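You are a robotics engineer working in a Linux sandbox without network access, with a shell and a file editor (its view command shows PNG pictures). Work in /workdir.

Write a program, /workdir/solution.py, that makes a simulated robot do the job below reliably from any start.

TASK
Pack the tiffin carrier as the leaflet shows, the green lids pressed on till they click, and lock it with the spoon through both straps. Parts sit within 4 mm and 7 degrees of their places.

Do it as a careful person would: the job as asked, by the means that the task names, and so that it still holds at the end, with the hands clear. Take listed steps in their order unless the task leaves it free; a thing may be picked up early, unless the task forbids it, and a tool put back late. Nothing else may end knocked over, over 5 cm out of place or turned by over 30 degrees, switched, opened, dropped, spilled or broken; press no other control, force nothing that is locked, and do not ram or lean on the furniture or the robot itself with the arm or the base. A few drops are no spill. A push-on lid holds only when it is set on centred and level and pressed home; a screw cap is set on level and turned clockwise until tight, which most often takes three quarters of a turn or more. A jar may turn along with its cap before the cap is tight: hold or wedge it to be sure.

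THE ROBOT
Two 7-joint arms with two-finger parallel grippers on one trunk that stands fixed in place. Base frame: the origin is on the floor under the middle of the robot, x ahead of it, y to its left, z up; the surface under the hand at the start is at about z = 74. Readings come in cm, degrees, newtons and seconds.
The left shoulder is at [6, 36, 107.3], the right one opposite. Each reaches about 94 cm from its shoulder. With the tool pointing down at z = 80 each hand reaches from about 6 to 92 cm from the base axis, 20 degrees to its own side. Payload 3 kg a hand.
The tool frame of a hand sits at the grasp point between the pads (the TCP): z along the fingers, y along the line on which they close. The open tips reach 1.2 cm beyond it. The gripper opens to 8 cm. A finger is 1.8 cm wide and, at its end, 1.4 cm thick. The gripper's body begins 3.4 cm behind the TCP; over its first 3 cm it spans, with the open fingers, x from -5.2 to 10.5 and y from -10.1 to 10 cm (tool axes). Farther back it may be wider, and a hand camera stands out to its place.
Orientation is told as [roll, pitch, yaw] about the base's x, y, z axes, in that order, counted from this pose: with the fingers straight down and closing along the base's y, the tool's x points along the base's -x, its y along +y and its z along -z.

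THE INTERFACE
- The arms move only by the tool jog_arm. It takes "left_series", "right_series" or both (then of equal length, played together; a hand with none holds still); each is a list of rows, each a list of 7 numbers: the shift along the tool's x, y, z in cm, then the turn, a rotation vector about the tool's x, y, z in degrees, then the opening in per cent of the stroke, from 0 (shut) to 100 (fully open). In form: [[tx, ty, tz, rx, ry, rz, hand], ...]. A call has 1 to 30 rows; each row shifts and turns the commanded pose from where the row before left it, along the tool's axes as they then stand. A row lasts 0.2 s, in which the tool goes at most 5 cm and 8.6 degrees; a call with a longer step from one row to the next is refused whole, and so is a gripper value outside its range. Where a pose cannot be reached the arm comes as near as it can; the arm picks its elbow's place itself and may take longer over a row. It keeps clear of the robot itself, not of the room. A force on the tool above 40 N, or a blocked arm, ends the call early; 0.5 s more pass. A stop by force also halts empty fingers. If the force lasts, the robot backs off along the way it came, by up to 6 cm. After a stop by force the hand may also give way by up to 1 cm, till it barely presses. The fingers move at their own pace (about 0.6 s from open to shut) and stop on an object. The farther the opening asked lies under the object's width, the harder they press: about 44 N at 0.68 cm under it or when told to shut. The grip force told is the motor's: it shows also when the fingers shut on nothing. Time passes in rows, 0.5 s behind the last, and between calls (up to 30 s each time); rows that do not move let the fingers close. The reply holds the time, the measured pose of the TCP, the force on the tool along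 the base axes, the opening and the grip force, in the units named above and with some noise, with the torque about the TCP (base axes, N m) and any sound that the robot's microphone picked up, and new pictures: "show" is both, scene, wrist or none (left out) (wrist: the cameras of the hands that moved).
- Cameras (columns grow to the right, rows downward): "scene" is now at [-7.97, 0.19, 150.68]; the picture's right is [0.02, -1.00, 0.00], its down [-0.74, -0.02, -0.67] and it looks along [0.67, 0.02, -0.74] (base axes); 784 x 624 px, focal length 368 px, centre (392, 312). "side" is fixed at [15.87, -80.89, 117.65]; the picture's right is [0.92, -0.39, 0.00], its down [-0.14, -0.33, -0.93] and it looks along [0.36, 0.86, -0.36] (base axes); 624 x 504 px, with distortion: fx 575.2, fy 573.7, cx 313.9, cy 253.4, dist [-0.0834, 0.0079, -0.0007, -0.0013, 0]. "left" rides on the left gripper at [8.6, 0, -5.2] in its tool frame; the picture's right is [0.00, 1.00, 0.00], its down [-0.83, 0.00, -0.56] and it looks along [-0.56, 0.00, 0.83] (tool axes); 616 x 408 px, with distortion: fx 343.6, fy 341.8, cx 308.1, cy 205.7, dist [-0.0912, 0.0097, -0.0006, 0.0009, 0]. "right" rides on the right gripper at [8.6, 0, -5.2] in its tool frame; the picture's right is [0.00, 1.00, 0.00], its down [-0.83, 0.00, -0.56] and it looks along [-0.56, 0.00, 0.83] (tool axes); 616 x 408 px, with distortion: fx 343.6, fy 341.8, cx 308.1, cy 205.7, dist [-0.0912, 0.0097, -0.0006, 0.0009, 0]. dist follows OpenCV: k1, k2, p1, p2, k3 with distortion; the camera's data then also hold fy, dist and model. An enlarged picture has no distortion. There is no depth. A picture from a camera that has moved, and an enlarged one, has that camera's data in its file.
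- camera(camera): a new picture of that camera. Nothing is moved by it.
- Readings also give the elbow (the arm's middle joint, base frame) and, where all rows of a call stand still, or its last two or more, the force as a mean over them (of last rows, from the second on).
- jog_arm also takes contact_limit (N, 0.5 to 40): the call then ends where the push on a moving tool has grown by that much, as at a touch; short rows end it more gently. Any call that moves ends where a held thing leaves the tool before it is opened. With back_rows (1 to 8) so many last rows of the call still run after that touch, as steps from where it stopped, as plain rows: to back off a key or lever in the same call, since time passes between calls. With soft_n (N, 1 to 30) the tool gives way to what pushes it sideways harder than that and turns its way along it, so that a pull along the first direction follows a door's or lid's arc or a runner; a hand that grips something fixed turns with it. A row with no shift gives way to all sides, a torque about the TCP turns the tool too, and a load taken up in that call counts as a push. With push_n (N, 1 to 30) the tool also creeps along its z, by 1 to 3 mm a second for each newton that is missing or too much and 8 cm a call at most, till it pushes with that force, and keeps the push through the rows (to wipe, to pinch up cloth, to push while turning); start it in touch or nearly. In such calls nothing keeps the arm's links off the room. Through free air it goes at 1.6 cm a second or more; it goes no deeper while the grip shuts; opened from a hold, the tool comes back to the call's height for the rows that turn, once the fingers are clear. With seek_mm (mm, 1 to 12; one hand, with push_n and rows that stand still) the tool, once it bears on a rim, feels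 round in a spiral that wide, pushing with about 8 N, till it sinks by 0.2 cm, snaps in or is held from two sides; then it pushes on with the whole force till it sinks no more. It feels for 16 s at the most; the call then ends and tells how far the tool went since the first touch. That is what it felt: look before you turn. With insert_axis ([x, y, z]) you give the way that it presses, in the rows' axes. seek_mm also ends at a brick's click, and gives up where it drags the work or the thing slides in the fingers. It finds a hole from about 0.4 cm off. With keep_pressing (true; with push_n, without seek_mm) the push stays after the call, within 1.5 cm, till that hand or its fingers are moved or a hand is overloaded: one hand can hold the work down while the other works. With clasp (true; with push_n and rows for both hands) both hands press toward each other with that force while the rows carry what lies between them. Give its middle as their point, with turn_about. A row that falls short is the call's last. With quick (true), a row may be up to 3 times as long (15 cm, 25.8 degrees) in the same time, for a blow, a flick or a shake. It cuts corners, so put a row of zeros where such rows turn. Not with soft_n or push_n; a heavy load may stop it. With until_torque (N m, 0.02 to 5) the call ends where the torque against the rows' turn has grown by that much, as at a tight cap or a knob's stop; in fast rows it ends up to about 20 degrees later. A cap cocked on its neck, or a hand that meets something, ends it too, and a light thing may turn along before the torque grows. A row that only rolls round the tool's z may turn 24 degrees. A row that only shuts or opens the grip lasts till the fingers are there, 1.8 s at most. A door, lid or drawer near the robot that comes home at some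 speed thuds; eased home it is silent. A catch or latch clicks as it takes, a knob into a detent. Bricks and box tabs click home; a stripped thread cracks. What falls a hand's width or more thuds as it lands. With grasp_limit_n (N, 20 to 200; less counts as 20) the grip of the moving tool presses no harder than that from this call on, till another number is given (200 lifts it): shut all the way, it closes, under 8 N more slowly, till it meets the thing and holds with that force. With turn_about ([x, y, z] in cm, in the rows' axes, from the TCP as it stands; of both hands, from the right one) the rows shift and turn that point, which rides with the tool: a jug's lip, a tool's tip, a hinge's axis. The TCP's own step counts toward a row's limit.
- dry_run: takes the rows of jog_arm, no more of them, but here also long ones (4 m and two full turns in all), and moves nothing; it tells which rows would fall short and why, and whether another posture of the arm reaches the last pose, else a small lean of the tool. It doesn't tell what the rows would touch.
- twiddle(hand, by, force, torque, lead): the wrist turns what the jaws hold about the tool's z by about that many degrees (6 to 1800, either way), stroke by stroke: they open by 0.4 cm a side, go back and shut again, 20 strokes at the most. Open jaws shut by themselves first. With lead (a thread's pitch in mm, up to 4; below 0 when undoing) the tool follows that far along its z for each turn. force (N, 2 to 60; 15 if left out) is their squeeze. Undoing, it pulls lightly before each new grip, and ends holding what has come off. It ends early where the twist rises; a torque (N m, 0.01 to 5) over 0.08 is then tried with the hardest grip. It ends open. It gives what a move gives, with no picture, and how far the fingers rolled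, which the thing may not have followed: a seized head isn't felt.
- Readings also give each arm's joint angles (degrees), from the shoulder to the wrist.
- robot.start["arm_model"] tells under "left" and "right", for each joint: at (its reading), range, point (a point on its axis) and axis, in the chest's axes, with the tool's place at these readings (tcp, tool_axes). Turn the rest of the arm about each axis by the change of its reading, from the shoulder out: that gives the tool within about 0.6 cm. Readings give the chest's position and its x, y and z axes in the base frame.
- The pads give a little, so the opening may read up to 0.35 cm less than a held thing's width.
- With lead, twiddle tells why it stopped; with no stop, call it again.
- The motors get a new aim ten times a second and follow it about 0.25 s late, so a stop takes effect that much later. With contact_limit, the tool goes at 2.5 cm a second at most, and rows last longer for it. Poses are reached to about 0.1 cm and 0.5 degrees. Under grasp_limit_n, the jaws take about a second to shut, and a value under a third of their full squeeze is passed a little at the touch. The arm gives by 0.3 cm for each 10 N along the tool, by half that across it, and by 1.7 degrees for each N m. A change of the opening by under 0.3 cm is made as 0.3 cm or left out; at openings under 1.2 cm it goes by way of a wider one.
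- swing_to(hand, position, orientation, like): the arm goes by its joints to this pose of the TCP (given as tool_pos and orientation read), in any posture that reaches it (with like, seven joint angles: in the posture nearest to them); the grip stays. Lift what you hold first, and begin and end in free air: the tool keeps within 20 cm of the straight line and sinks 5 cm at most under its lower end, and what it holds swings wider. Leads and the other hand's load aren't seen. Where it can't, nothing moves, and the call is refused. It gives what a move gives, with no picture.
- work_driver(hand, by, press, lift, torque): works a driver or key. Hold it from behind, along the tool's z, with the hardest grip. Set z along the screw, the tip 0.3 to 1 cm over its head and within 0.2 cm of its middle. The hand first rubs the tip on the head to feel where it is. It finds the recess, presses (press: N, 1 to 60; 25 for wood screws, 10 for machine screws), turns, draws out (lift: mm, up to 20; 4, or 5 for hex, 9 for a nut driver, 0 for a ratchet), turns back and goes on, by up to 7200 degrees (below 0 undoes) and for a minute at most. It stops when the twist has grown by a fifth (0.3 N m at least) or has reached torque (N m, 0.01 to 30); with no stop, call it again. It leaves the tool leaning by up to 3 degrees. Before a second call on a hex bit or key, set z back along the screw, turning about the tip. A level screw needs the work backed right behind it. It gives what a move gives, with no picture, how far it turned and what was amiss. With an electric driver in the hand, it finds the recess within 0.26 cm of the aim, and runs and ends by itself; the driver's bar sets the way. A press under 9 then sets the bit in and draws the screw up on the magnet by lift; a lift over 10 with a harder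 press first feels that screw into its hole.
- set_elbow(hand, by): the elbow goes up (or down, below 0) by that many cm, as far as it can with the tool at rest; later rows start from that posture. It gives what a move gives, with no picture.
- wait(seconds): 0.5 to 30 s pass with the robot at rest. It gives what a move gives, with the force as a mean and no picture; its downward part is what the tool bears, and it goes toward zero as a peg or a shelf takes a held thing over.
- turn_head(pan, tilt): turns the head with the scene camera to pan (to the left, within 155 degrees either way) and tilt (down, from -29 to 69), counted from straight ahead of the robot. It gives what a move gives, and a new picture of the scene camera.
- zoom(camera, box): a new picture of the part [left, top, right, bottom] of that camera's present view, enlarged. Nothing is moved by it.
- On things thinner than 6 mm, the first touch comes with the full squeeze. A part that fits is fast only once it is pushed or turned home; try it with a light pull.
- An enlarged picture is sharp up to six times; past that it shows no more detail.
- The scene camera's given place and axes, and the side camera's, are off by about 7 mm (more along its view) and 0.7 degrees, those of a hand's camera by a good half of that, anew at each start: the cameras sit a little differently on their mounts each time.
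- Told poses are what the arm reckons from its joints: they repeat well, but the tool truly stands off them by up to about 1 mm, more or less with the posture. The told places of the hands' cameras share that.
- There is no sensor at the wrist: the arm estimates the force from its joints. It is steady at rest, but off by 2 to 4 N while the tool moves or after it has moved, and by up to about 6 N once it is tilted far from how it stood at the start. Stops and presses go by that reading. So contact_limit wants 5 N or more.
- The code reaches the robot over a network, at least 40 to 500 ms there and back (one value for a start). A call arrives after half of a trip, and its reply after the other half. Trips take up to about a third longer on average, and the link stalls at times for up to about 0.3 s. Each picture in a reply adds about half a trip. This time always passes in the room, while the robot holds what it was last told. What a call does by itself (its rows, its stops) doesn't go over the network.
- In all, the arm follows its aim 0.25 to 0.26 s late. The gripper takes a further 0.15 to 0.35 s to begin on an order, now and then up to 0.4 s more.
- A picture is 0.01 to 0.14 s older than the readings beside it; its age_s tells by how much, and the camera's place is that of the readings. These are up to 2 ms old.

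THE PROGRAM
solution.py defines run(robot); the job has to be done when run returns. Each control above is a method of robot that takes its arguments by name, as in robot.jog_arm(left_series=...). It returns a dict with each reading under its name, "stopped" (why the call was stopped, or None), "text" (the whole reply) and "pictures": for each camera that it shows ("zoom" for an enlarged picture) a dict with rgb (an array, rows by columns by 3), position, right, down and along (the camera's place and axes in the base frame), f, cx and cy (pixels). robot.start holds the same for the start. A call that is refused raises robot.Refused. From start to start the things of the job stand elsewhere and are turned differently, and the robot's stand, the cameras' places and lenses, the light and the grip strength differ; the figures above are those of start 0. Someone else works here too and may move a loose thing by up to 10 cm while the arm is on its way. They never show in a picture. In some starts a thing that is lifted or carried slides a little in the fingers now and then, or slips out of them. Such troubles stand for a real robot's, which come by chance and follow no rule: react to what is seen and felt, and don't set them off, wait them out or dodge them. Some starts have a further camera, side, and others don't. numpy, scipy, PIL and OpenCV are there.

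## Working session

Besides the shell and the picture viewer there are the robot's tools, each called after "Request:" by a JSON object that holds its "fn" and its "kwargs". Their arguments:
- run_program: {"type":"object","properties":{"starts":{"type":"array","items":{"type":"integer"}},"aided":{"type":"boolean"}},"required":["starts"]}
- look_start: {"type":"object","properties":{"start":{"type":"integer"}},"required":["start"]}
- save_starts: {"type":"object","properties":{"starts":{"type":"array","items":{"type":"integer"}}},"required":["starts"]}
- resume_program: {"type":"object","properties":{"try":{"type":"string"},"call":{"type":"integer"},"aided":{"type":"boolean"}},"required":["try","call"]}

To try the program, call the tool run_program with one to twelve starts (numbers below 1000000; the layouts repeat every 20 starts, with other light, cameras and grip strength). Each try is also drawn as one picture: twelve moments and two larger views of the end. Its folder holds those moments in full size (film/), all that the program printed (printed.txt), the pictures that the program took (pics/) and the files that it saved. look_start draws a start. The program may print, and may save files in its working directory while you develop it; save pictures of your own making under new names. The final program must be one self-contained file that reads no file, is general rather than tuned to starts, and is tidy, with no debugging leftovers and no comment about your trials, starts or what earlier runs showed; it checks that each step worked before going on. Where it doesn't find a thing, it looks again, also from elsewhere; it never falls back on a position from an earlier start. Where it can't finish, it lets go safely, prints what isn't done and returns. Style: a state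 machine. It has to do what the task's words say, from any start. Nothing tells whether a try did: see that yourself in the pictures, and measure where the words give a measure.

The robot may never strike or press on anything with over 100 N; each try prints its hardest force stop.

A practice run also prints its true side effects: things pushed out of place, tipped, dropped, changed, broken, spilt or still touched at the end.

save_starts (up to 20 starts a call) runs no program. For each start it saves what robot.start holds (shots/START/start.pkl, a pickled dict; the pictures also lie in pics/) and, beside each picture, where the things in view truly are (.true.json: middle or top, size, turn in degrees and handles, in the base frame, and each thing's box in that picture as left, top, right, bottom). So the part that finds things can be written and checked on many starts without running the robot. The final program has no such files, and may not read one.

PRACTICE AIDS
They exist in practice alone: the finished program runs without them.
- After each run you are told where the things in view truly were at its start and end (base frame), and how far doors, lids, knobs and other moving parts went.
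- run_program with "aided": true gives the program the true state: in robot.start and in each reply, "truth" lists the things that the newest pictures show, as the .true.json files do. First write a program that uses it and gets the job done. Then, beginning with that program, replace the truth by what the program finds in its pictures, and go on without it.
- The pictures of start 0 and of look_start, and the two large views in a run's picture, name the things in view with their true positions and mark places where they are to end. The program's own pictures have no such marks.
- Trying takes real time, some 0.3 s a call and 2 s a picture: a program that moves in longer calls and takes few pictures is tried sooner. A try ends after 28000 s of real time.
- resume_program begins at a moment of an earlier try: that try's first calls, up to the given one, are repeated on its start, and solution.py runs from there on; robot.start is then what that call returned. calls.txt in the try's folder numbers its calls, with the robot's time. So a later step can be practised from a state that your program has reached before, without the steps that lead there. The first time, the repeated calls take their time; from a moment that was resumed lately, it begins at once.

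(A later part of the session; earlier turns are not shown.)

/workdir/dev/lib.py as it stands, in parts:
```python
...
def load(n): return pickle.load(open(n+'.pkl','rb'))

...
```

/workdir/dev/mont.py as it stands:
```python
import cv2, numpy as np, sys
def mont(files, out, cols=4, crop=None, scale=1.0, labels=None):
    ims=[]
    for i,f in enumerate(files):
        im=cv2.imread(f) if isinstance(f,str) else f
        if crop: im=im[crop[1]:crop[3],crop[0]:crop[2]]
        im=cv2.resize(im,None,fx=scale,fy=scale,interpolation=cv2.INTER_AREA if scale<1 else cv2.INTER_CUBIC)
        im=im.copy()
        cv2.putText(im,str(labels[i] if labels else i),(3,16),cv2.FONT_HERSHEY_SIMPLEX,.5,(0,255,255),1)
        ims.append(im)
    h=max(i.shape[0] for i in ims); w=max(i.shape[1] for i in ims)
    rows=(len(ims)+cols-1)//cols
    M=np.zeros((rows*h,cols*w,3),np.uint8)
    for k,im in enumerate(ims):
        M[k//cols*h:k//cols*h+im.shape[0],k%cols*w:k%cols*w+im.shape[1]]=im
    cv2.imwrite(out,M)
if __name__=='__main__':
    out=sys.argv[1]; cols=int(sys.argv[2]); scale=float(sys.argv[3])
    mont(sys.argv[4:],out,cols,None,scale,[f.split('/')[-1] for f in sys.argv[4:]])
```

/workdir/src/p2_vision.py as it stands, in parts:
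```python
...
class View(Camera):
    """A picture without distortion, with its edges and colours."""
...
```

```bash
cd /workdir && cat src/p3_arm.py && cat dev/vis.py dev/t1.py dev/t3.py dev/t4.py dev/collect1.py
```

```text
# ---------------------------------------------------------------- the arms

class Link:
    """The robot, and its latest readings."""

    def __init__(self, robot):
        self.robot = robot
        self.state = robot.start

    def call(self, control, **arguments):
        reply = getattr(self.robot, control)(**arguments)
        self.state = {**self.state, **reply}
        return reply


class Arm:
    def __init__(self, link, side):
        self.link, self.side = link, side
        self.sign = 1 if side == "left" else -1
        self.opening = 8.0
        self.mount = np.eye(4)
        start = link.robot.start
        model = start["arm_model"][side]
        chest = shift(*start["chest position"])
        chest[:3, :3] = np.array(start["chest axes"]).T
        self.home = np.array(model["at"], float)
        self.limits = np.array(model["range"], float)
        self.points = apply(chest, model["point"])
        self.axes = unit(np.array(model["axis"]) @ chest[:3, :3].T)
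        tool = shift(*model["tcp"])
        tool[:3, :3] = Rotation.from_matrix(np.array(model["tool_axes"]).T).as_matrix()
        self.tool = chest @ tool

    def reading(self, name):
        return self.link.state[f"{self.side}_{name}"]

    @property
    def pose(self):
        pose = shift(*self.reading("tool_pos"))
        pose[:3, :3] = Rotation.from_euler("xyz", self.reading("orientation"), True).as_matrix()
        return pose @ DOWN

    @property
    def width(self):
        return self.reading("width")

    def azimuth(self, pose):
        x, y = pose[:2, 3] - self.points[0, :2]
        return np.degrees(np.arctan2(y, x))

    def split(self, pose, near=None):
        """Position, yaw and tilt of a pose; the yaw is the one by near, else by the wrist's middle."""
        if near is None:
            near = self.azimuth(pose) + self.sign * self.limits[6].mean()
        level = pose @ DOWN
        yaw = near + wrap(yaw_of(level) - near)
        return np.r_[pose[:3, 3], yaw, turn_of(turn(z=-yaw) @ level)]

    def chain(self, angles):
        """The joints' points and axes, and the tool's pose, at these joint angles."""
        pose, points, axes = np.eye(4), [], []
        for point, axis, angle in zip(self.points, self.axes, angles - self.home):
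            points.append(pose[:3, :3] @ point + pose[:3, 3])
            axes.append(pose[:3, :3] @ axis)
            step = turn(*(axis * angle))
            step[:3, 3] = point - step[:3, :3] @ point
            pose = pose @ step
        return np.array(points), np.array(axes), pose @ self.tool

    def solve(self, pose):
        """Joint angles that give the pose with the elbow as high as may be, or None."""
        low, high = (self.limits + (3, -3)).T
        angles = np.array([-self.sign * self.azimuth(pose), 10, 0, 110, 0, 60, 0], float)
        angles[6] = self.sign * (self.split(pose)[3] - self.azimuth(pose))
        for _ in range(40):
            angles = np.clip(angles, low, high)
            points, axes, tool = self.chain(angles)
            error = np.r_[pose[:3, 3] - tool[:3, 3], 0.5 * turn_of(pose @ inverse(tool)),
                          -0.01 * angles[2]]
            slope = np.vstack([np.radians(np.cross(axes, tool[:3, 3] - points)).T, 0.5 * axes.T,
                               0.01 * np.eye(7)[2]])
            for _ in range(2):
                step = np.linalg.solve(slope.T @ slope + 1e-5 * np.eye(7), slope.T @ error)
                slope[:, (angles <= low) & (step < 0) | (angles >= high) & (step > 0)] = 0.0
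            if np.abs(step).max() < 0.5:
                return angles if np.abs(error[:6]).max() < 0.4 else None
            angles = angles + step * min(1.0, 20.0 / np.abs(step).max())
        return None

    def links(self, angles):
        """Points along the middle of the wrist and the forearm."""
        points, axes, _ = self.chain(angles)
        wrist = points[5] + np.outer((-6, 0, 6), axes[5])
        return np.vstack([wrist, np.linspace(points[5], points[3], 6)[1:]])

    def strain(self, pose, obstacles):
        """How awkward the pose is for the arm: 0 is easy, and infinity cannot be done."""
        angles = self.solve(pose)
        if angles is None or abs(angles[2]) > 80:
            return np.inf
        tall = obstacles[obstacles[:, 2] > pose[2, 3] + 6][::3]
        if len(tall) and np.linalg.norm(tall[:, None] - self.links(angles), axis=2).min() < 7.0:
            return np.inf
        spare = np.minimum(angles - self.limits[:, 0], self.limits[:, 1] - angles)
        return (abs(angles[2]) / 80 + np.maximum(1 - spare / 25, 0).sum()
                + max(0.0, 55 - angles[3]) / 15)

    def jog(self, rows, **options):
        grip = 100.0 * self.opening / 8.0
        series = [[*map(float, row), grip] for row in rows]
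        return self.link.call("jog_arm", **{self.side + "_series": series}, **options)

    def grip(self, opening):
        self.opening = opening
        return self.jog(np.zeros((3, 6)))

    def move(self, *goals, step=3.5, swing=None, **options):
        """Goes straight from goal to goal, and returns the last reply.

        It turns the short way, but on the leg numbered swing the way that the wrist allows.
        What is held level at both ends of a leg stays level along it."""
        here = self.split(self.pose, self.azimuth(self.pose)
                          + self.sign * self.reading("joint angles")[6])
        stops = [here]
        for leg, goal in enumerate(goals):
            stops.append(self.split(goal, None if leg == swing else stops[-1][3]))
        stops = stops[1:]
        for _ in range(8):
            path = list(legs([here, *stops], step))
            last = len(path) <= 28
            batch = path if last else path[:min(len(path) - 1, 30)]
            poses = [self.pose] + [upright(s[:3], s[3]) @ turn(*s[4:]) @ DOWN for _, s in batch]
            moves = [inverse(a) @ b for a, b in zip(poses, poses[1:])]
            rows = [np.r_[move[:3, 3], turn_of(move)] for move in moves]
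            reply = self.jog(rows + [np.zeros(6)] * (2 * last), **options)
            if reply["stopped"] or last:
                break
            here, stops = self.split(self.pose, batch[-1][1][3]), stops[path[len(batch)][0]:]
        return reply

    def miss(self, goal):
        """How far the hand is from the goal; a degree counts as 0.15 cm."""
        error = inverse(goal) @ self.pose
        return max(np.linalg.norm(error[:3, 3]), 0.15 * np.linalg.norm(turn_of(error)))

    def settle(self, goal):
        """Goes to a goal close by as exactly as it can, and tells whether it is there."""
        for _ in range(3):
            if self.miss(goal) < 0.045 or self.move(goal, step=1.5)["stopped"]:
                break
        return self.miss(goal) < 0.25

    def feel(self, goal, limit=6.0):
        """Goes on till the goal or a touch, the last bit gently; returns how much is missing."""
        way = goal[:3, 3] - self.pose[:3, 3]
        reply = {"stopped": None}
        if np.linalg.norm(way) > 1.5:
            reply = self.move(shift(*(-1.0 * unit(way))) @ goal, step=0.5, contact_limit=limit)
        if not reply["stopped"]:
            self.move(goal, step=0.2, contact_limit=limit)
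        return (goal[:3, 3] - self.pose[:3, 3]) @ unit(way)

    def lift_elbow(self):
        """Brings the elbow back up where turns of the wrist have swung it out."""
        angles = self.solve(self.pose)
        if angles is not None:
            sunk = self.chain(angles)[0][3, 2] - self.reading("elbow")[2]
            if sunk > 2.0:
                self.link.call("set_elbow", hand=self.side, by=float(sunk))


def legs(stops, step):
    """The numbers of the legs between the stops, and the steps along them."""
    for leg, (here, there) in enumerate(zip(stops, stops[1:])):
        change = there - here
        count = max(np.linalg.norm(change[:3]) / step,
                    (abs(change[3]) + np.linalg.norm(change[4:])) / 8.0, 1.0)
        for part in np.linspace(0, 1, int(np.ceil(count)) + 1)[1:]:
            yield leg, here + part * change
import pickle,glob,time,sys
import numpy as np, cv2
G={}
for f in sorted(glob.glob('/workdir/src/p*.py')): exec(compile(open(f).read(),f,'exec'),G)
globals().update({k:v for k,v in G.items() if not k.startswith('__')})
NAMES={'tin tray':'tin tray','lunch tray':'lunch tray','tiffin leaflet':'leaflet','tiffin carrier frame':'frame','rice tin':'rice tin','small inner plate':'inner plate','empty tiffin tin':'empty tin','tiffin lid':'tiffin lid','tiffin handle':'handle','long locking spoon':'spoon','chutney pot':'chutney pot','small white idli':'idli','green pot lid':'green lid'}
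def true_things(TT):
    out=[]
    for t in TT or []:
        if t['name'] not in NAMES: continue
        n=NAMES[t['name']]; z=t['foot_top_z'][0]
        p=upright((*t['centre'][:2],z),t['yaw'])
        if n=='spoon': p=p@shift(7.6,0,0)@turn(z=180)
        th=Thing(n,p); th.tilt=t['tilt']; out.append(th)
    return out
def draw(view,things,scale=1,others=(),crop=None):
    im=np.uint8(np.clip(view.rgb*200,0,255))[:,:,::-1].copy()
    im=cv2.resize(im,None,fx=scale,fy=scale,interpolation=cv2.INTER_CUBIC); allp=[]
    for t in things:
        m=Match(view,t,[o for o in [*things,*others] if o is not t],3)
        if not m.count: continue
        px=view.project(m.points)[0]; w=m.pull(np.zeros(m.count),1.2)[1]; allp.append(px)
        for p,k in zip(px,w):
            cv2.circle(im,tuple(np.int32(((p+.5)*scale-.5)*16)),14 if scale<2 else 20,(255,80,0) if k>.5 else (0,0,255),-1,cv2.LINE_AA,4)
        cv2.putText(im,'%.2f'%m.quality,tuple(np.int32(px.mean(0)*scale)),0,.5,(0,255,255),1)
    if crop and allp:
        p=np.vstack(allp)*scale; a=np.maximum(p.min(0)-crop,0).astype(int); b=(p.max(0)+crop).astype(int); im=im[a[1]:b[1],a[0]:b[0]]
    return im
sys.path.insert(0,'/workdir/dev')
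from mont import mont
def shots(run): return pickle.load(open(run+'/shots.pkl','rb'))
RUNS=sorted(f[:-10] for f in glob.glob('/workdir/runs/01[23]_*/shots.pkl'))
from vis import *
ims=[]
for run in RUNS:
    S=shots(run); base=true_things(S[0]['truth'])
    for side,names in (('left',('rice tin','empty tin','tiffin lid')),('right',('inner plate','chutney pot','green lid','idli','handle','spoon'))):
        mount=np.eye(4); t0=time.time()
        V=[View(s['pic'],mount) for s in S if s['name'] in [side+str(i) for i in range(4)]]
        th=[t.at(t.pose.copy()) for t in base if t.name in names]
        M=fit([(v,t) for v in V for t in th],{t:[.3,.3,.01,.01,.01,2] for t in th},[t for t in base if t.name not in names],[(mount,[.4,.4,.4,.4,.4,.4])],(12,8,4,2))
        d=np.array([t.pose[:2,3]-b.pose[:2,3] for t,b in zip(th,[t for t in base if t.name in names])])
        print(run[-7:],side,np.round(mount[:3,3],2),np.round(turn_of(mount),2),'q',np.round(np.mean([m.quality for m in M]),2),'err',np.round(d.mean(0),2),np.round(d.std(0),2),round(time.time()-t0,1))
        if run==RUNS[0]: ims+=[draw(v,th,1.4) for v in V[:2]]
mont(ims,'view/a.png',2)
from vis import *
ORDER=['leaflet','lunch tray','tin tray','rice tin','tiffin lid','chutney pot','green lid','empty tin','frame','inner plate','handle','spoon','idli']
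ims=[]
for run in RUNS:
    S=shots(run); base=true_things(S[0]['truth']); mount=np.eye(4)
    V=[View(s['pic'],mount) for s in S[1:4]]; W=View(S[0]['pic'],mount); line=''; t0=time.time(); got=[]
    for n in ORDER:
        big=n in ORDER[:3]
        z=TABLE if big or n=='frame' else 75.3 if n=='spoon' else TRAY_FLOOR
        C=detect([W] if big else V,Thing(n,upright((0,0,z),-90 if big else 0)),[g for g in got if ('tray' in g.name)==('tray' in n) and g.name!='frame'])
        tr=[b for b in base if b.name==n]
        good=[max([s for s,c in C if gap(c.pose,b.pose)<3],default=0) for b in tr]
        bad=[s for s,c in C if all(gap(c.pose,b.pose)>=3 for b in tr)]
        line+=' %s %s/%.2f'%(''.join(w[:2] for w in n.split()),','.join('%.2f'%g for g in good),max(bad,default=0))
        k=0
        for s,c in C:
            if k<(2 if n in('empty tin','chutney pot','green lid','idli') else 1) and all(gap(c.pose,g.pose)>3 for g in got if g.name==n): got.append(c); k+=1
    print(run[-3:],line.replace('0.','.'),round(time.time()-t0,1),[round(abs(wrap(2*(yaw_of(g.pose)-yaw_of(b.pose))))/2) for g in got for b in base if g.name==b.name and g.shape.period and gap(g.pose,b.pose)<3],flush=True)
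    ims.append(draw(W,[g for g in got if g.name in ORDER[:3]],1.5,crop=20))
mont(ims[3:9],'view/a.png',3)
from vis import *
def hold(on,at,yaw,lean=0.,roll=0.):
    p=hand_pose((0,0,0),yaw,lean,roll); p[:3,3]=np.array(on)-p[:3,:3]@at; return p
def P(n,x,z): return Thing(n,shift(x,0,z))
fr=P('frame',0,0); t1=P('rice tin',0,.4); t2=P('empty tin',0,5.); t3=P('empty tin',0,9.6)
def ev(parts,x,z,h,w): return clearance(shift(x,0,z)@h,w,Stack(parts).room)
print('plate',[(y,l,round(ev([fr,t1],0,3.2,hold((0,0,.9),(-.3,0,.7),y,l),2.4),2)) for y in (-36,-33,-30,27,30,33) for l in (-1.5,)])
o=P('chutney pot',-SEAT,5.6); o2=P('chutney pot',SEAT,5.6); gl=P('green lid',-SEAT,7.75)
for s in (1,-1): print('pot',[(y,l,r,round(ev([fr,t1,t2,o],SEAT,5.75,hold((0,0,2.6),(.62,0,.55),180+s*y,l,s*r),4.35),2)) for y in (15.6,) for l in (9.5,) for r in (-5.5,0,5.5)])
print('lid',[(z,l,round(ev([fr,t1,t2,o,gl],SEAT,z,hold((0,0,1.1),(.55,0,.63),180,l),5.0),2)) for z in (8.3,8.5,8.7) for l in (12,13.2,15,17)])
print('idli',[(z,l,round(ev([fr,t1,t2,t3,P('idli',-SEAT,10.2)],SEAT,z,hold((0,0,1.1),(.4,0,.75),180,l),4.75),2)) for z in (10.4,10.7,11.) for l in (13,15,17,19)])
print('press',[(y,l,round(ev([fr,t1,t2,o,gl],SEAT,7.6,hold((0,0,1.1),(-.8,0,1.2),180+y,l),0),2)) for y in (-30,30) for l in (8,12,16)])
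class R: start=pickle.load(open('shots/0/start.pkl','rb'))
a=Arm(Link(R),'right'); t=time.time()
for y in (45,180,200,215,224,-100,-120,-134):
    g=hand_pose((53,-10,90),29+y,15); q=a.solve(g); print(y,None if q is None else q.round(),round(a.strain(g,fr.room),2))
print(time.time()-t)
import pickle, json
def run(robot):
    link=Link(robot); L=Arm(link,'left'); R=Arm(link,'right')
    out=[]; log=open("log.txt","w")
    def keep(name,reply,cam,side=None):
        P=dict(reply['pictures'][cam]); 
        out.append(dict(name=name,pic=P,truth=reply.get('truth'),state={k:v for k,v in link.state.items() if k not in('pictures','text','truth','arm_model')},side=side))
    def go(a,*g):
        r=a.move(*g,rest=4)
        q=a.solve(g[-1]); e=inverse(g[-1])@a.pose
        print(file=log,*(a.side[0],np.round(g[-1][:3,3]),'e',round(np.linalg.norm(e[:3,3]),2),np.round(a.reading('joint angles')).astype(int),None if q is None else np.round(q).astype(int),r["stopped"] or ""))
    for a in (L,R): go(a,hand_pose((32,a.sign*62,108),0))
    r=link.call('camera',camera='scene'); keep('scene',r,'scene'); TT=r['truth']
    P=r['pictures']['scene']
    def pr(X):
        X=np.array(X,float)-P['position']; return np.array([X@P['right'],X@P['down']])/(X@P['along'])*P['f']+[P['cx'],P['cy']]
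    for y in (24,-8,-40):
        c=pr((52,y,77)); h=P["f"]*.36
        r=link.call('zoom',camera='scene',box=[int(c[0]-h),int(c[1]-h*624/784),int(c[0]+h),int(c[1]+h*624/784)]); keep('zoom%d'%y,r,'zoom')
    def find(*n): return np.mean([t['centre'] for t in TT if any(k in t['name'] for k in n)],0)
    F=find('frame'); F[2]=74
    for a,c in ((L,find('rice tin','empty tiffin','tiffin lid')),(R,find('plate','handle','spoon','idli','chutney'))):
        c[2]=76; az=a.azimuth(shift(*c))
        views=[(c,30,az-a.sign*(k-10),s) for k,s in ((-80,75),(0,60),(90,75),(180,70))]
        if a is R: views+=[(F+[0,0,8],26,az+170,75),(F+[0,0,8],26,az+50,70),(F+[0,0,8],26,az-70,75)]
        else: views+=[(F+[0,0,8],30,az-90,60)]
        for i,(t,d,h,s) in enumerate(views):
            p=look_pose(t,d,h,s)
            while p[2,3]<97: d+=1; p=look_pose(t,d,h,s)
            if a.solve(p) is None: print('no',i); continue
            up=a.pose; up[2,3]=106; up2=p.copy(); up2[2,3]=106
            go(a,up,up2,p)
            keep('%s%d'%(a.side,i),link.call('camera',camera=a.side),a.side,a.side)
        up=a.pose; up[2,3]=108
        go(a,up,hand_pose((32,a.sign*62,108),0))
    pickle.dump(out,open('shots.pkl','wb')); log.close()
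```

```bash
cd /workdir/dev && (time python3 t1.py) 2>&1 | tail -24
```

```text
_start0 left [ 0.24 -0.06 -0.28] [-0.05 -0.01 -0.32] q 0.73 err [-0.09  0.03] [0.07 0.06] 0.5
_start0 right [ 0.42 -0.13  0.12] [ 0.42 -0.46 -0.23] q 0.72 err [ 0.02 -0.1 ] [0.08 0.08] 0.5
_start1 left [ 0.34 -0.42  0.01] [ 0.11 -0.07  0.22] q 0.76 err [ 0.1  -0.04] [0.04 0.03] 0.4
_start1 right [ 0.31 -0.25 -0.15] [ 0.04  0.26 -0.22] q 0.77 err [0.03 0.07] [0.03 0.03] 0.4
_start3 left [0.11 0.   0.49] [-0.26 -0.29  0.04] q 0.77 err [0.04 0.02] [0.04 0.04] 0.4
_start3 right [-0.09 -0.01 -0.47] [ 0.54 -0.25  0.08] q 0.68 err [-0.12  0.09] [0.05 0.05] 0.4
start25 left [-0.24 -0.01  0.18] [ 0.04 -0.1   0.02] q 0.77 err [-0.04  0.1 ] [0.02 0.02] 0.5
start25 right [ 0.09  0.34 -0.49] [ 0.43 -0.11  0.04] q 0.68 err [ 0.02 -0.03] [0.04 0.04] 0.5
start27 left [ 0.1  -0.14  0.8 ] [ 0.17  0.26 -0.15] q 0.68 err [0.04 0.06] [0.08 0.05] 0.4
start27 right [ 0.12 -0.28  0.23] [ 0.22 -0.15  0.14] q 0.77 err [-0.05  0.02] [0.04 0.05] 0.5
start28 left [-0.08 -0.26 -0.8 ] [-0.26 -0.08  0.08] q 0.71 err [ 0.06 -0.03] [0.07 0.07] 0.4
start28 right [0.11 0.4  0.73] [-0.39 -0.13  0.14] q 0.75 err [0.03 0.04] [0.06 0.05] 0.4
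start36 left [ 0.08 -0.17 -0.18] [-0.45 -0.05 -0.39] q 0.76 err [-0.14  0.05] [0.06 0.05] 0.4
start36 right [-0.06  0.17  0.62] [-0.24 -0.27  0.15] q 0.77 err [ 0.01 -0.05] [0.04 0.04] 0.5
start37 left [0.41 0.35 0.72] [-0.28 -0.1  -0.36] q 0.76 err [0.03 0.08] [0.03 0.03] 0.4
start37 right [0.17 0.46 0.39] [0.13 0.35 0.11] q 0.75 err [-0.04  0.07] [0.07 0.09] 0.4
start38 left [0.23 0.26 0.1 ] [ 0.04 -0.01 -0.01] q 0.75 err [-0.   -0.05] [0.04 0.08] 0.4
start38 right [-0.18  0.22  0.23] [ 0.01 -0.29 -0.12] q 0.8 err [ 0.09 -0.04] [0.04 0.04] 0.4
start39 left [-0.37 -0.43  0.23] [ 0.   -0.06 -0.22] q 0.76 err [-0.06 -0.02] [0.05 0.05] 0.4
start39 right [-0.01  0.08  0.22] [ 0.3  -0.1   0.09] q 0.75 err [-0.07 -0.02] [0.07 0.07] 0.4

real	0m9.499s
user	0m9.588s
sys	0m0.337s
```

```bash
cd /workdir && (time python3 dev/t3.py) 2>&1 | tail -24; cat dev/ex.py dev/lib.py | head -170
```

```text
rt0  le /.42 lutr /.42 titr /.34 riti .00/.62 tili .00/.50 chpo .72,.72/.00 grli .00,.00/.63 emti .00,.00/.57 fr .13/.51 inpl .00/.53 ha .00/.57 sp .85/.21 id .76,.75/.16 9.3 [0]
rt1  le /.60 lutr /.79 titr /.66 riti .74/.09 tili .78/.05 chpo .77,.79/.00 grli .77,.74/.00 emti .61,.53/.22 fr .58/.13 inpl .79/.21 ha .67/.04 sp .88/.29 id .75,.74/.24 10.0 [1, 1, 1, 1, 1, 1]
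rt3  le /.52 lutr .00/.47 titr /.56 riti .74/.12 tili .84/.00 chpo .74,.72/.00 grli .63,.61/.00 emti .64,.60/.23 fr .41/.12 inpl .00/.50 ha .56/.11 sp .70/.25 id .74,.00/.74 8.6 [0, 1, 1, 0, 1, 1]
t25  le /.48 lutr .64/.46 titr /.54 riti .44/.15 tili .45/.00 chpo .72,.72/.00 grli .59,.59/.00 emti .47,.41/.27 fr .51/.26 inpl .00/.40 ha .00/.17 sp .81/.27 id .61,.00/.59 10.0 [1, 1, 2, 0, 1, 1]
t27  le /.60 lutr /.74 titr /.57 riti .66/.13 tili .78/.09 chpo .77,.78/.00 grli .75,.75/.00 emti .57,.56/.25 fr .65/.19 inpl .82/.13 ha .62/.16 sp .87/.34 id .76,.76/.26 12.6 [0, 0, 0, 0, 1, 1]
t28  le /.67 lutr /.80 titr /.64 riti .74/.21 tili .86/.13 chpo .75,.68/.00 grli .74,.75/.00 emti .59,.61/.25 fr .64/.23 inpl .87/.35 ha .67/.18 sp .87/.22 id .79,.77/.20 12.6 [1, 1, 1, 1, 1, 0]
t36  le /.68 lutr /.59 titr /.59 riti .80/.13 tili .89/.08 chpo .79,.69/.00 grli .72,.73/.00 emti .63,.65/.27 fr .49/.15 inpl .82/.38 ha .62/.22 sp .85/.52 id .80,.78/.16 10.3 [1, 1, 1, 1, 1, 0]
t37  le /.65 lutr /.77 titr /.66 riti .77/.12 tili .89/.06 chpo .77,.80/.00 grli .73,.71/.00 emti .64,.57/.22 fr .62/.12 inpl .86/.29 ha .74/.25 sp .86/.16 id .76,.75/.24 10.6 [0, 0, 0, 0, 0, 0]
t38  le /.54 lutr /.71 titr /.54 riti .76/.24 tili .73/.08 chpo .77,.77/.00 grli .73,.74/.00 emti .61,.63/.25 fr .54/.21 inpl .87/.39 ha .57/.19 sp .86/.25 id .74,.77/.22 12.6 [0, 0, 0, 0, 1, 1]
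t39  le /.61 lutr /.76 titr /.63 riti .72/.12 tili .86/.07 chpo .78,.74/.00 grli .76,.71/.00 emti .60,.58/.22 fr .59/.18 inpl .87/.42 ha .70/.21 sp .88/.22 id .75,.78/.30 12.7 [1, 1, 1, 0, 1, 0]

real	1m52.255s
user	1m51.405s
sys	0m0.658s
from lib import *
class X(B):
    def go(s,h,p,R=None,fine=False,**k):
        if R is None: R=s.cmd[h][1]
        for i in range(3 if fine else 1):
            s.cmd[h]=s.pose(h); k.setdefault('rest',3 if fine else 2)
            p=np.array(p,float)
            g=k.pop('g',None)
            if g is not None: s.g[h]=g
            kk={a:k[a] for a in k if a not in('step','turn','rest')}
            rows=s.rows(h,p,R,k.get('step',4.),k.get('turn',8.))+[[0,0,0,0,0,0,float(s.g[h])]]*k['rest']
            for j in range(0,len(rows),30):
                s.last=s.r.jog_arm(**{h+'_series':rows[j:j+30]},**kk)
                if s.last['stopped']: break
            s.cmd[h]=(p,R)
            e=s.pose(h)[0]-p
            if s.last['stopped'] or np.linalg.norm(e)<.04: break
        extra=[l for l in s.last['text'].split('\n') if not l.startswith(('time','left_','right_','chest','head','left j','right j','stopped','stops'))]
        if s.v or extra or s.last['stopped'] or np.linalg.norm(e)>(.08 if fine else .3): print(' go',np.round(p,2),'err',np.round(e,2),'F',s.last[h+'_wrist_force'],'w',s.last[h+'_width'],(s.last['stopped'] or '')[:70],extra or '')
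        return s.last
    def w(s,h,cm,n=4,**k): return s.grip(h,cm/8*100,n,**k)
def tool(yaw,lean=0,roll=0): return Rot.from_rotvec(rz(yaw)[:,0]*roll,degrees=True).as_matrix()@rz(yaw)@Rot.from_euler('y',lean,degrees=True).as_matrix()@R0
def T(b,name,near,TT=None):
    return min([t for t in (TT or truth(b)) if name in t['name']],key=lambda t:np.linalg.norm(np.array(t['centre'][:len(near)])-near))
def rel(b,name,near):
    TT=truth(b); t=T(b,name,np.array(near),TT); f=T(b,'frame',np.array([60,0]),TT)
    d=rz(f['yaw']).T@(np.array(t['centre'])-f['centre'])
    print('  REL',t['name'],np.round(d[:2],2),'z',np.round(np.array(t['foot_top_z'])-74,2),'tilt',t['tilt'],'yaw',t['yaw'],'frame',f['centre'],f['yaw'],f['tilt'])
    return t
def frame(b):
    f=T(b,'frame',np.array([60,0])); return np.array([*f['centre'][:2],74.]),f['yaw']
def tin(b,name,near,zb):
    t=T(b,name,np.array(near)); c=np.array(t['centre']); yaw=(t['yaw']+180)%180-180
    R=rpy(0,0,yaw); s=-1 if R[0,1]>0 else 1
    p=c+s*5.33*R[:,1]; p[2]=79.6-1.5+1.2
    b.go('left',[p[0],p[1],100],R,g=30)
    b.go('left',p+[0,0,4],R,fine=True)
    b.go('left',p,R,fine=True)
    b.grip('left',0)
    b.go('left',p+[0,0,22],R)
    F,fy=frame(b); R2=rpy(0,0,fy-180)
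    q=F+s*5.33*R2[:,1]+[0,0,18.7+5.5]
    b.go('left',q,R2,fine=True)
    q[2]=74+zb+4.9+.6
    b.go('left',q,R2,step=1.)
    q[2]-=.8
    b.go('left',q,R2,step=.2,contact_limit=6)
    b.grip('left',20)
    b.go('left',b.pose('left')[0]+[0,0,20],R2)
    b.go('left',[50,35,105],rpy(0,0,-90))
    rel(b,name,F+[0,0,zb+2.6])
import numpy as np, cv2, pickle
from scipy.spatial.transform import Rotation as Rot
R0=np.diag([-1.,1,-1])
def rpy(r,p,y): return Rot.from_euler('xyz',[r,p,y],degrees=True).as_matrix()@R0
def ang(R): return Rot.from_matrix(R@R0).as_euler('xyz',degrees=True)
def rz(a): return Rot.from_euler('z',a,degrees=True).as_matrix()
CAMP=np.array([8.6,0,-5.2])
class B:
    v=False
    def __init__(s,robot):
        s.r=robot; s.last=robot.start; s.g={h:robot.start[h+'_width']/8*100 for h in('left','right')}
        s.g={h:min(100,v) for h,v in s.g.items()}
        s.cmd={h:s.pose(h) for h in s.g}
    def pose(s,h): return np.array(s.last[h+'_tool_pos']),rpy(*s.last[h+'_orientation'])
    def rows(s,h,p,R,step=4.,turn=8.,g=None,frm=None):
        p0,Ra=frm or s.cmd[h]; p=np.array(p,float)
        rv=Rot.from_matrix(Ra.T@R).as_rotvec()
        n=max(1,int(np.ceil(max(np.linalg.norm(p-p0)/step,np.degrees(np.linalg.norm(rv))/turn))))
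        out=[]; Rc=Ra
        for i in range(n):
            out.append([*map(float,Rc.T@((p-p0)/n)),*map(float,np.degrees(rv/n)),float(s.g[h] if g is None else g)])
            Rc=Rc@Rot.from_rotvec(rv/n).as_matrix()
        return out
    def go(s,h,p,R=None,step=4.,turn=8.,g=None,rest=1,**k):
        if R is None: R=s.cmd[h][1]
        if g is not None: s.g[h]=g
        rows=s.rows(h,p,R,step,turn)+[[0,0,0,0,0,0,float(s.g[h])]]*rest
        for i in range(0,len(rows),30):
            s.last=s.r.jog_arm(**{h+'_series':rows[i:i+30]},**k)
            if s.last['stopped']: break
        s.cmd[h]=s.pose(h) if s.last['stopped'] else (np.array(p,float),R)
        pp,RR=s.pose(h)
        if np.linalg.norm(pp-p)>.6: s.cmd[h]=(pp,RR)
        if s.v or s.last['stopped'] or np.linalg.norm(pp-p)>.2: print(h,'go',np.round(p,2),np.round(ang(R),1),'->',np.round(pp-p,2),round(np.degrees(Rot.from_matrix(RR.T@R).magnitude()),2),'F',s.last[h+'_wrist_force'],'w',s.last[h+'_width'],'j',s.last[h+'_joint angles'],s.last['stopped'] or '')
        return s.last
    def grip(s,h,g,n=3,**k):
        s.g[h]=g; s.last=s.r.jog_arm(**{h+'_series':[[0,0,0,0,0,0,g]]*n},**k)
        print(h,'grip',g,s.last[h+'_width'],s.last[h+'_gripper_force'],s.last[h+'_wrist_force'],s.last['stopped'])
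        return s.last
    def zoom(s,cam,box,name=None):
        r=s.r.zoom(camera=cam,box=[int(round(b)) for b in box]); P=r['pictures']['zoom']
        if name: pickle.dump(P,open(name+'.pkl','wb')); cv2.imwrite(name+'.png',P['rgb'][:,:,::-1])
        return P
    def cam(s,cam,name=None):
        r=s.r.camera(camera=cam); P=r['pictures'][cam]
        if name: pickle.dump(P,open(name+'.pkl','wb')); cv2.imwrite(name+'.png',P['rgb'][:,:,::-1])
        return P
def proj(P,X):
    X=np.asarray(X,float)-P['position']
    x=X@np.array(P['right']); y=X@np.array(P['down']); z=X@np.array(P['along'])
    x=x/z;y=y/z
    if 'dist' in P:
        k1,k2,p1,p2,_=P['dist']; r2=x*x+y*y; d=1+k1*r2+k2*r2*r2
        x,y=x*d+2*p1*x*y+p2*(r2+2*x*x),y*d+p1*(r2+2*y*y)+2*p2*x*y
    return np.stack([P['f']*x+P['cx'],P.get('fy',P['f'])*y+P['cy']],-1)
def look_pose(target,dist,az,el):
    """hand pose whose camera looks at target from azimuth az (camera heading), el degrees down"""
    R=rz(az)@Rot.from_euler('y',el-55.84,degrees=True).as_matrix()@R0
    d=R@np.array([-.5615,0,.8275])
    return np.array(target)-d*dist-R@CAMP,R
def ray(P,uv):
    uv=np.asarray(uv,float)
    x=(uv[...,0]-P['cx'])/P['f']; y=(uv[...,1]-P['cy'])/P.get('fy',P['f'])
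    if 'dist' in P:
        k1,k2,p1,p2,_=P['dist']; x0,y0=x,y
        for _ in range(8):
            r2=x*x+y*y; d=1+k1*r2+k2*r2*r2
            x,y=(x0-2*p1*x*y-p2*(r2+2*x*x))/d,(y0-p1*(r2+2*y*y)-2*p2*x*y)/d
    return x[...,None]*np.array(P['right'])+y[...,None]*np.array(P['down'])+np.array(P['along'])
def onz(P,uv,z):
    d=ray(P,uv); o=np.array(P['position']); return o+d*((z-o[2])/d[...,2])[...,None]
def load(n): return pickle.load(open(n+'.pkl','rb'))

def shot(b,h,name,t,dist,az,el,half):
    p,R=look_pose(t,dist,az,el)
    b.go(h,p,R,rest=4)
    w=343.6*half/dist
    b.zoom(h,[308-w,205-w*.6623,308+w,205+w*.6623],name)
def truth(b,name=None):
    r=b.r.camera(camera='scene')
    T=[t for t in r['truth'] if name is None or name in t['name']]
    return T
def show(b,*names):
    for t in truth(b):
        if any(n in t['name'] for n in names): print('   T',t['name'],t['centre'],'yaw',t['yaw'],'tilt',t['tilt'],t['foot_top_z'],t['size'])
```

View /workdir/start0/pics/000_scene.png

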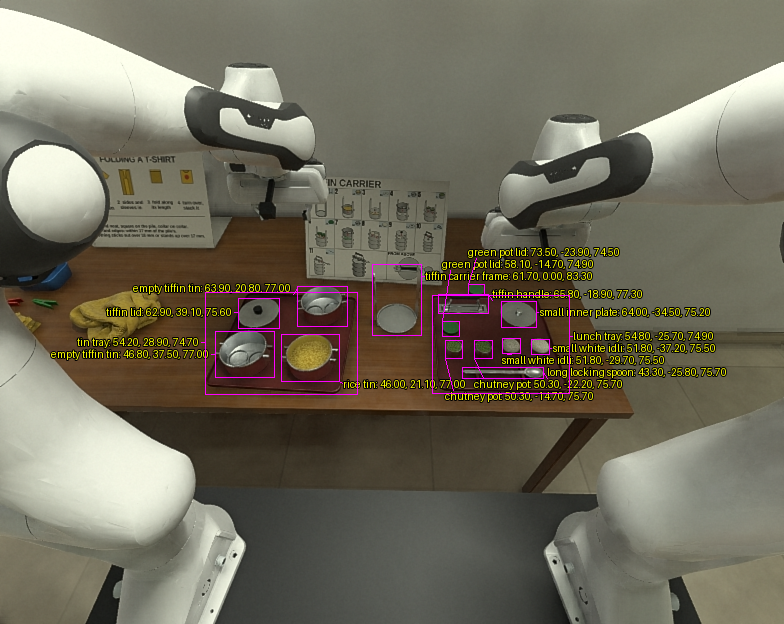

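```bash
cd /workdir && ls runs; grep -rh -i "heard\|left the tool" runs/*/printed.txt | cut -c1-260 | sort | uniq -c | sort -rn | head -12; python3 - <<'E'
import pickle,json
s=pickle.load(open('shots/0/start.pkl','rb'))
print(s.keys()); print(s['text'][-600:])
j=json.load(open('shots/0/pics/000_scene.true.json')) if True else None
print(type(j)); 
for t in (j if isinstance(j,list) else j['things'])[:30]: print({k:v for k,v in t.items() if k!='box'})
E
```

```text
002_start0
003_start0
004_start0
005_start0
006_start0
007_start0
008_start0
009_start0
010_start0
011_start0
011_start1
011_start3
012_start0
012_start1
012_start3
013_start25
013_start27
013_start28
013_start34
013_start36
013_start37
013_start38
013_start39
014_start0
      1 right grip 55.00000000000001 4.42 2.1 [0.9, 0.1, 2.0] stopped in row 4 (right hand): the held thing left the tool; the commanded pose is now the measured one
      1  go [60.8   3.23 82.68] err [0.09 0.   1.6 ] F [-0.9, -0.6, 1.5] w 0.0 stopped in row 11 (right hand): the force on the tool changed by as mu ['heard: snap', 'stops so far: 1, the hardest at 40 N']
dict_keys(['stopped', 'text', 'time', 'left_tool_pos', 'left_orientation', 'left_wrist_force', 'left_ft_torque', 'left_width', 'left_gripper_force', 'left_joint angles', 'left_elbow', 'right_tool_pos', 'right_orientation', 'right_wrist_force', 'right_ft_torque', 'right_width', 'right_gripper_force', 'right_joint angles', 'right_elbow', 'chest position', 'chest axes', 'head pan, tilt', 'pictures', 'arm_model'])
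orce: [0.0, 0.0, 0.0]
left_ft_torque: [0.0, 0.0, 0.0]
left_width: 7.99
left_gripper_force: 0.0
left_joint angles: [6.4, 7.3, 4.6, 110.4, -0.6, 62.4, 11.2]
left_elbow: [18.01, 34.01, 137.6]
right_tool_pos: [54.34, -27.27, 101.75]
right_orientation: [0.0, -0.1, 0.0]
right_wrist_force: [0.0, 0.0, 0.0]
right_ft_torque: [0.0, 0.0, 0.0]
right_width: 7.99
right_gripper_force: 0.0
right_joint angles: [5.9, -5.9, 4.2, 133.9, 0.5, 51.9, 9.8]
right_elbow: [10.8, -34.89, 139.59]
chest position: [0.01, -0.01, 107.3]
chest axes: [[1.0, 0.0, 0.0], [0.0, 1.0, 0.0], [0.0, 0.0, 1.0]]
head pan, tilt: [1.3, 48.0]
<class 'dict'>
{'name': 'tiffin carrier frame', 'centre': [61.7, 0.0, 83.3], 'size': [12.0, 11.1, 18.7], 'yaw': 105.0, 'tilt': 0, 'foot_top_z': [74.0, 92.7]}
{'name': 'rice tin', 'centre': [46.0, 21.1, 77.0], 'size': [13.4, 11.0, 5.2], 'yaw': -93.0, 'tilt': 0, 'foot_top_z': [74.4, 79.6]}
{'name': 'small inner plate', 'centre': [64.0, -34.5, 75.2], 'size': [9.9, 9.9, 1.6], 'yaw': -90.0, 'tilt': 0, 'foot_top_z': [74.4, 76.0]}
{'name': 'empty tiffin tin', 'centre': [46.8, 37.5, 77.0], 'size': [13.4, 11.0, 5.2], 'yaw': -93.0, 'tilt': 0, 'foot_top_z': [74.4, 79.6]}
{'name': 'empty tiffin tin', 'centre': [63.9, 20.8, 77.0], 'size': [13.4, 11.0, 5.2], 'yaw': -77.0, 'tilt': 0, 'foot_top_z': [74.4, 79.6]}
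{'name': 'tiffin lid', 'centre': [62.9, 39.1, 75.6], 'size': [11.1, 11.1, 2.5], 'yaw': -175.0, 'tilt': 0, 'foot_top_z': [74.4, 76.9]}
{'name': 'tiffin handle', 'centre': [65.8, -18.9, 77.3], 'size': [13.8, 3.2, 5.8], 'yaw': -90.0, 'tilt': 0, 'foot_top_z': [74.4, 80.2]}
{'name': 'long locking spoon', 'centre': [43.3, -25.8, 75.7], 'size': [19.5, 3.1, 0.8], 'yaw': -90.0, 'tilt': 0, 'foot_top_z': [75.3, 76.1]}
{'name': 'chutney pot', 'centre': [50.3, -14.7, 75.7], 'size': [4.0, 4.0, 2.6], 'yaw': -90.0, 'tilt': 0, 'foot_top_z': [74.4, 77.0]}
{'name': 'small white idli', 'centre': [51.8, -29.7, 75.5], 'size': [4.5, 4.4, 2.2], 'yaw': -90.0, 'tilt': 0, 'foot_top_z': [74.4, 76.6]}
{'name': 'chutney pot', 'centre': [50.3, -22.2, 75.7], 'size': [4.0, 4.0, 2.6], 'yaw': -90.0, 'tilt': 0, 'foot_top_z': [74.4, 77.0]}
{'name': 'small white idli', 'centre': [51.8, -37.2, 75.5], 'size': [4.5, 4.4, 2.2], 'yaw': -90.0, 'tilt': 0, 'foot_top_z': [74.4, 76.6]}
{'name': 'green pot lid', 'centre': [58.1, -14.7, 74.9], 'size': [4.6, 4.6, 1.1], 'yaw': -90.0, 'tilt': 0, 'foot_top_z': [74.4, 75.5]}
{'name': 'green pot lid', 'centre': [73.5, -23.9, 74.5], 'size': [4.6, 4.6, 1.1], 'yaw': -95.0, 'tilt': 0, 'foot_top_z': [74.0, 75.1]}
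{'name': 'lunch tray', 'centre': [54.8, -25.7, 74.9], 'size': [31.0, 32.0, 1.8], 'yaw': -90.0, 'tilt': 0, 'foot_top_z': [74.0, 75.8]}
{'name': 'tin tray', 'centre': [54.2, 28.9, 74.7], 'size': [33.0, 32.0, 1.4], 'yaw': -93.0, 'tilt': 0, 'foot_top_z': [74.0, 75.4]}
```

```bash
cd /workdir && python3 - <<'E'
import pickle,json,numpy as np
j=json.load(open('shots/0/pics/000_scene.true.json'))
print({k:(v if k!='things' else '...') for k,v in j.items()})
z=pickle.load(open('runs/014_start0/z.pkl','rb'))
def sh(p): return {k:(v.shape if k=='rgb' else v) for k,v in p.items()}
print(type(z)); 
for p in (z if isinstance(z,(list,tuple)) else z.values()): print(sh(p) if 'rgb' in p else p.keys())
E
cat dev/exp2.py; ls runs/010_start0 runs/010_start0/pics | head -40; cat runs/010_start0/printed.txt | cut -c1-200 | tail -30
```

```text
{'time_s': 0.0, 'things': '...'}
<class 'tuple'>
{'position': array([ 43.1 , -27.14, 107.15]), 'right': array([-0.1717,  0.9851,  0.001 ]), 'down': array([0.9296, 0.1617, 0.3312]), 'along': array([ 0.3261,  0.0578, -0.9436]), 'f': 343.6, 'cx': 308.1, 'cy': 205.7, 'fy': 341.8, 'dist': array([-0.0912,  0.0097, -0.0006,  0.0009,  0.    ]), 'model': 'radial', 'age_s': 0.034, 'rgb': (408, 616, 3)}
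{'position': array([ 43.1 , -27.13, 107.15]), 'right': array([-0.1717,  0.9851,  0.001 ]), 'down': array([0.9296, 0.1617, 0.3312]), 'along': array([ 0.3261,  0.0578, -0.9436]), 'f': 663.0, 'cx': 308.6, 'cy': 293.9, 'age_s': 0.029, 'rgb': (411, 616, 3)}
import pickle
def run(robot):
    link=Link(robot); L=Arm(link,'left'); R=Arm(link,'right')
    L.move(hand_pose((32,62,108)))
    for pos in ((53,-10,100),(67,0,100)):
        az=R.azimuth(shift(*pos))
        for sgn,ys in ((1,(180,200,215,230,245)),(-1,(-100,-115,-130,-145,-160))):
            R.force_wrist=None; R.move(hand_pose(pos,az+45,15))
            line=''
            for y in ys:
                R.force_wrist=-y; g=hand_pose(pos,az+y,15)
                r=R.move(g,rest=3); e=inverse(g)@R.pose
                line+='\n  %d e %.1f %.1f %s'%(y,np.linalg.norm(e[:3,3]),np.linalg.norm(turn_of(e)),np.round(R.reading('joint angles')).astype(int))
            print(pos,line,r['stopped'] or '')
    R.force_wrist=None; R.move(hand_pose((50,-26,100),10,15)); print(np.round(R.reading('joint angles')))
    a=link.call('camera',camera='right')['pictures']['right']; b=link.call('zoom',camera='right',box=[154,60,462,264])['pictures']['zoom']
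    pickle.dump((a,b),open('z.pkl','wb')); print({k:v for k,v in b.items() if k!='rgb'})
runs/010_start0:
calls.txt
end_top.pkl
end_top.png
film
film.png
pics
printed.txt
side6.pkl
side6.png
side_end.pkl
side_end.png
solution.py
sp_6z.pkl
sp_6z.png
sp_9.pkl
sp_9.png
sp_9z.pkl
sp_9z.png
sp_held.pkl
sp_held.png
sp_in.pkl
sp_in.png
sp_pre.pkl
sp_pre.png
sp_tip.pkl
sp_tip.png

runs/010_start0/pics:
369_right.json
369_right.png
372_scene.json
372_scene.png
373_right.json
373_right.png
374_zoom.json
374_zoom.png
375_scene.json
375_scene.png
380_scene.json
right grip 0 2.82 43.8 [0.4, 1.4, 0.9] None
  REL long locking spoon [-20.23  24.57] z [6.3 7.2] tilt 1 yaw -90.0 frame [61.7, 0.1, 83.3] 105.0 0
{'name': 'long locking spoon', 'centre': [43.2, -25.8, 80.8], 'size': [19.5, 3.1, 0.8], 'yaw': -90.0, 'tilt': 1, 'foot_top_z': [80.3, 81.2]}
  REL long locking spoon [-18.63   0.02] z [16.7 17.6] tilt 1 yaw -75.0 frame [61.7, 0.1, 83.3] 105.0 0
{'name': 'long locking spoon', 'centre': [66.5, -17.9, 91.1], 'size': [19.5, 3.1, 0.8], 'yaw': -75.0, 'tilt': 1, 'foot_top_z': [90.7, 91.6]}
  REL long locking spoon [-14.8    0.03] z [16.7 17.5] tilt 1 yaw -75.0 frame [61.7, 0.1, 83.3] 105.0 0
{'name': 'long locking spoon', 'centre': [65.5, -14.2, 91.1], 'size': [19.5, 3.1, 0.8], 'yaw': -75.0, 'tilt': 1, 'foot_top_z': [90.7, 91.5]}
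  REL long locking spoon [-9.7   0.11] z [16.7 17.7] tilt 1 yaw -75.0 frame [61.7, 0.1, 83.3] 105.0 0
{'name': 'long locking spoon', 'centre': [64.1, -9.3, 91.2], 'size': [19.5, 3.1, 0.8], 'yaw': -75.0, 'tilt': 1, 'foot_top_z': [90.7, 91.7]}
  REL long locking spoon [-5.19 -0.06] z [16.8 17.7] tilt 1 yaw -75.0 frame [61.7, 0.1, 83.3] 105.0 0
{'name': 'long locking spoon', 'centre': [63.1, -4.9, 91.2], 'size': [19.5, 3.1, 0.8], 'yaw': -75.0, 'tilt': 1, 'foot_top_z': [90.8, 91.7]}
  REL long locking spoon [-3.39  0.08] z [16.7 17.7] tilt 0 yaw -75.0 frame [61.7, 0.1, 83.3] 105.0 0
{'name': 'long locking spoon', 'centre': [62.5, -3.2, 91.2], 'size': [19.5, 3.1, 0.8], 'yaw': -75.0, 'tilt': 0, 'foot_top_z': [90.7, 91.7]}
  REL long locking spoon [-2.16  0.06] z [16.7 17.6] tilt 1 yaw -75.0 frame [61.7, 0.1, 83.3] 105.0 0
{'name': 'long locking spoon', 'centre': [62.2, -2.0, 91.1], 'size': [19.5, 3.1, 0.8], 'yaw': -75.0, 'tilt': 1, 'foot_top_z': [90.7, 91.6]}
right grip 52.5 4.22 0.0 [0.4, -0.4, 0.3] None
  REL long locking spoon [-2.16  0.06] z [16.7 17.5] tilt 0 yaw -75.0 frame [61.7, 0.1, 83.3] 105.0 0
{'name': 'long locking spoon', 'centre': [62.2, -2.0, 91.1], 'size': [19.5, 3.1, 0.8], 'yaw': -75.0, 'tilt': 0, 'foot_top_z': [90.7, 91.5]}
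  REL long locking spoon [-2.16  0.06] z [16.7 17.5] tilt 0 yaw -75.0 frame [61.7, 0.1, 83.3] 105.0 0
{'name': 'long locking spoon', 'centre': [62.2, -2.0, 91.1], 'size': [19.5, 3.1, 0.8], 'yaw': -75.0, 'tilt': 0, 'foot_top_z': [90.7, 91.5]}
```

```bash
cd /workdir && cat > dev/t5.py <<'E'
from vis import *
a,b=pickle.load(open('/workdir/runs/014_start0/z.pkl','rb'))
A=View(a,np.eye(4)); B=View(b,np.eye(4))
s=A.focal/B.focal
M=np.array([[s,0,A.centre[0]-s*B.centre[0]],[0,s,A.centre[1]-s*B.centre[1]]],np.float32)
ga=A.rgb.mean(2).astype(np.float32); gb=cv2.GaussianBlur(B.rgb.mean(2).astype(np.float32),(0,0),1.2)
cc,W=cv2.findTransformECC(gb,ga,M.copy(),cv2.MOTION_AFFINE,(3,200,1e-6),None,1)
c=np.array([308,205,1.]); print(cc,M@c,W@c,W[:,:2]/s)
E
python3 dev/t5.py; cat runs/010_start0/solution.py | tail -40
```

```text
0.9912899618961621 [338.44818187 178.1866762 ] [338.5885225  178.19039232] [[ 1.0004897e+00 -2.6420222e-04]
 [ 5.0361984e-04  9.9951524e-01]]
import sys
sys.path.insert(0,'/workdir/dev')
from ex import *
h='right'
def run(robot):
    b=X(robot)
    c=np.array([43.3,-33.4,76.0]); R=tool(90,-18); g=np.array([0,0,.4])
    b.go(h,c-R@g+[0,0,8],R,g=55); b.go(h,c-R@g,R,fine=True,contact_limit=8); b.cam(h,'sp_pre'); b.grip(h,0)
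    b.go(h,c-R@g+[0,0,5],R); t=rel(b,'spoon',c); print(t); b.cam(h,'sp_held')
    b.zoom(h,[248,308,368,388],'sp_tip')
    F,fy=frame(b); R=tool(fy,-18); u=rz(fy)[:,0]
    z=17.42
    q=lambda tip: F+(tip-17.35)*u+[0,0,z]-R@g
    b.go(h,[c[0],c[1],93],tool(90,-18))
    b.go(h,q(-9),R,fine=True); print(rel(b,'spoon',c)); b.cam(h,'sp_9'); b.zoom(h,[248,328,368,407],'sp_9z')
    b.go(h,q(-6.5),R,fine=True,contact_limit=6); b.zoom(h,[248,328,368,407],'sp_6z'); b.zoom('side',[360,160,440,225],'side6')
    for tip in (-5,0,4.5,6.5,7.6):
        b.go(h,q(tip),R,step=.3,contact_limit=6); print(rel(b,'spoon',c))
    b.cam(h,'sp_in')
    b.w(h,4.2); print(rel(b,'spoon',c))
    b.go(h,q(7.6)-2*u+[0,0,6],R,step=1.); print(rel(b,'spoon',c))
    b.zoom('side',[330,130,470,243],'side_end')
    shot(b,h,'end_top',F+[0,0,17],24,15,80,13)
```

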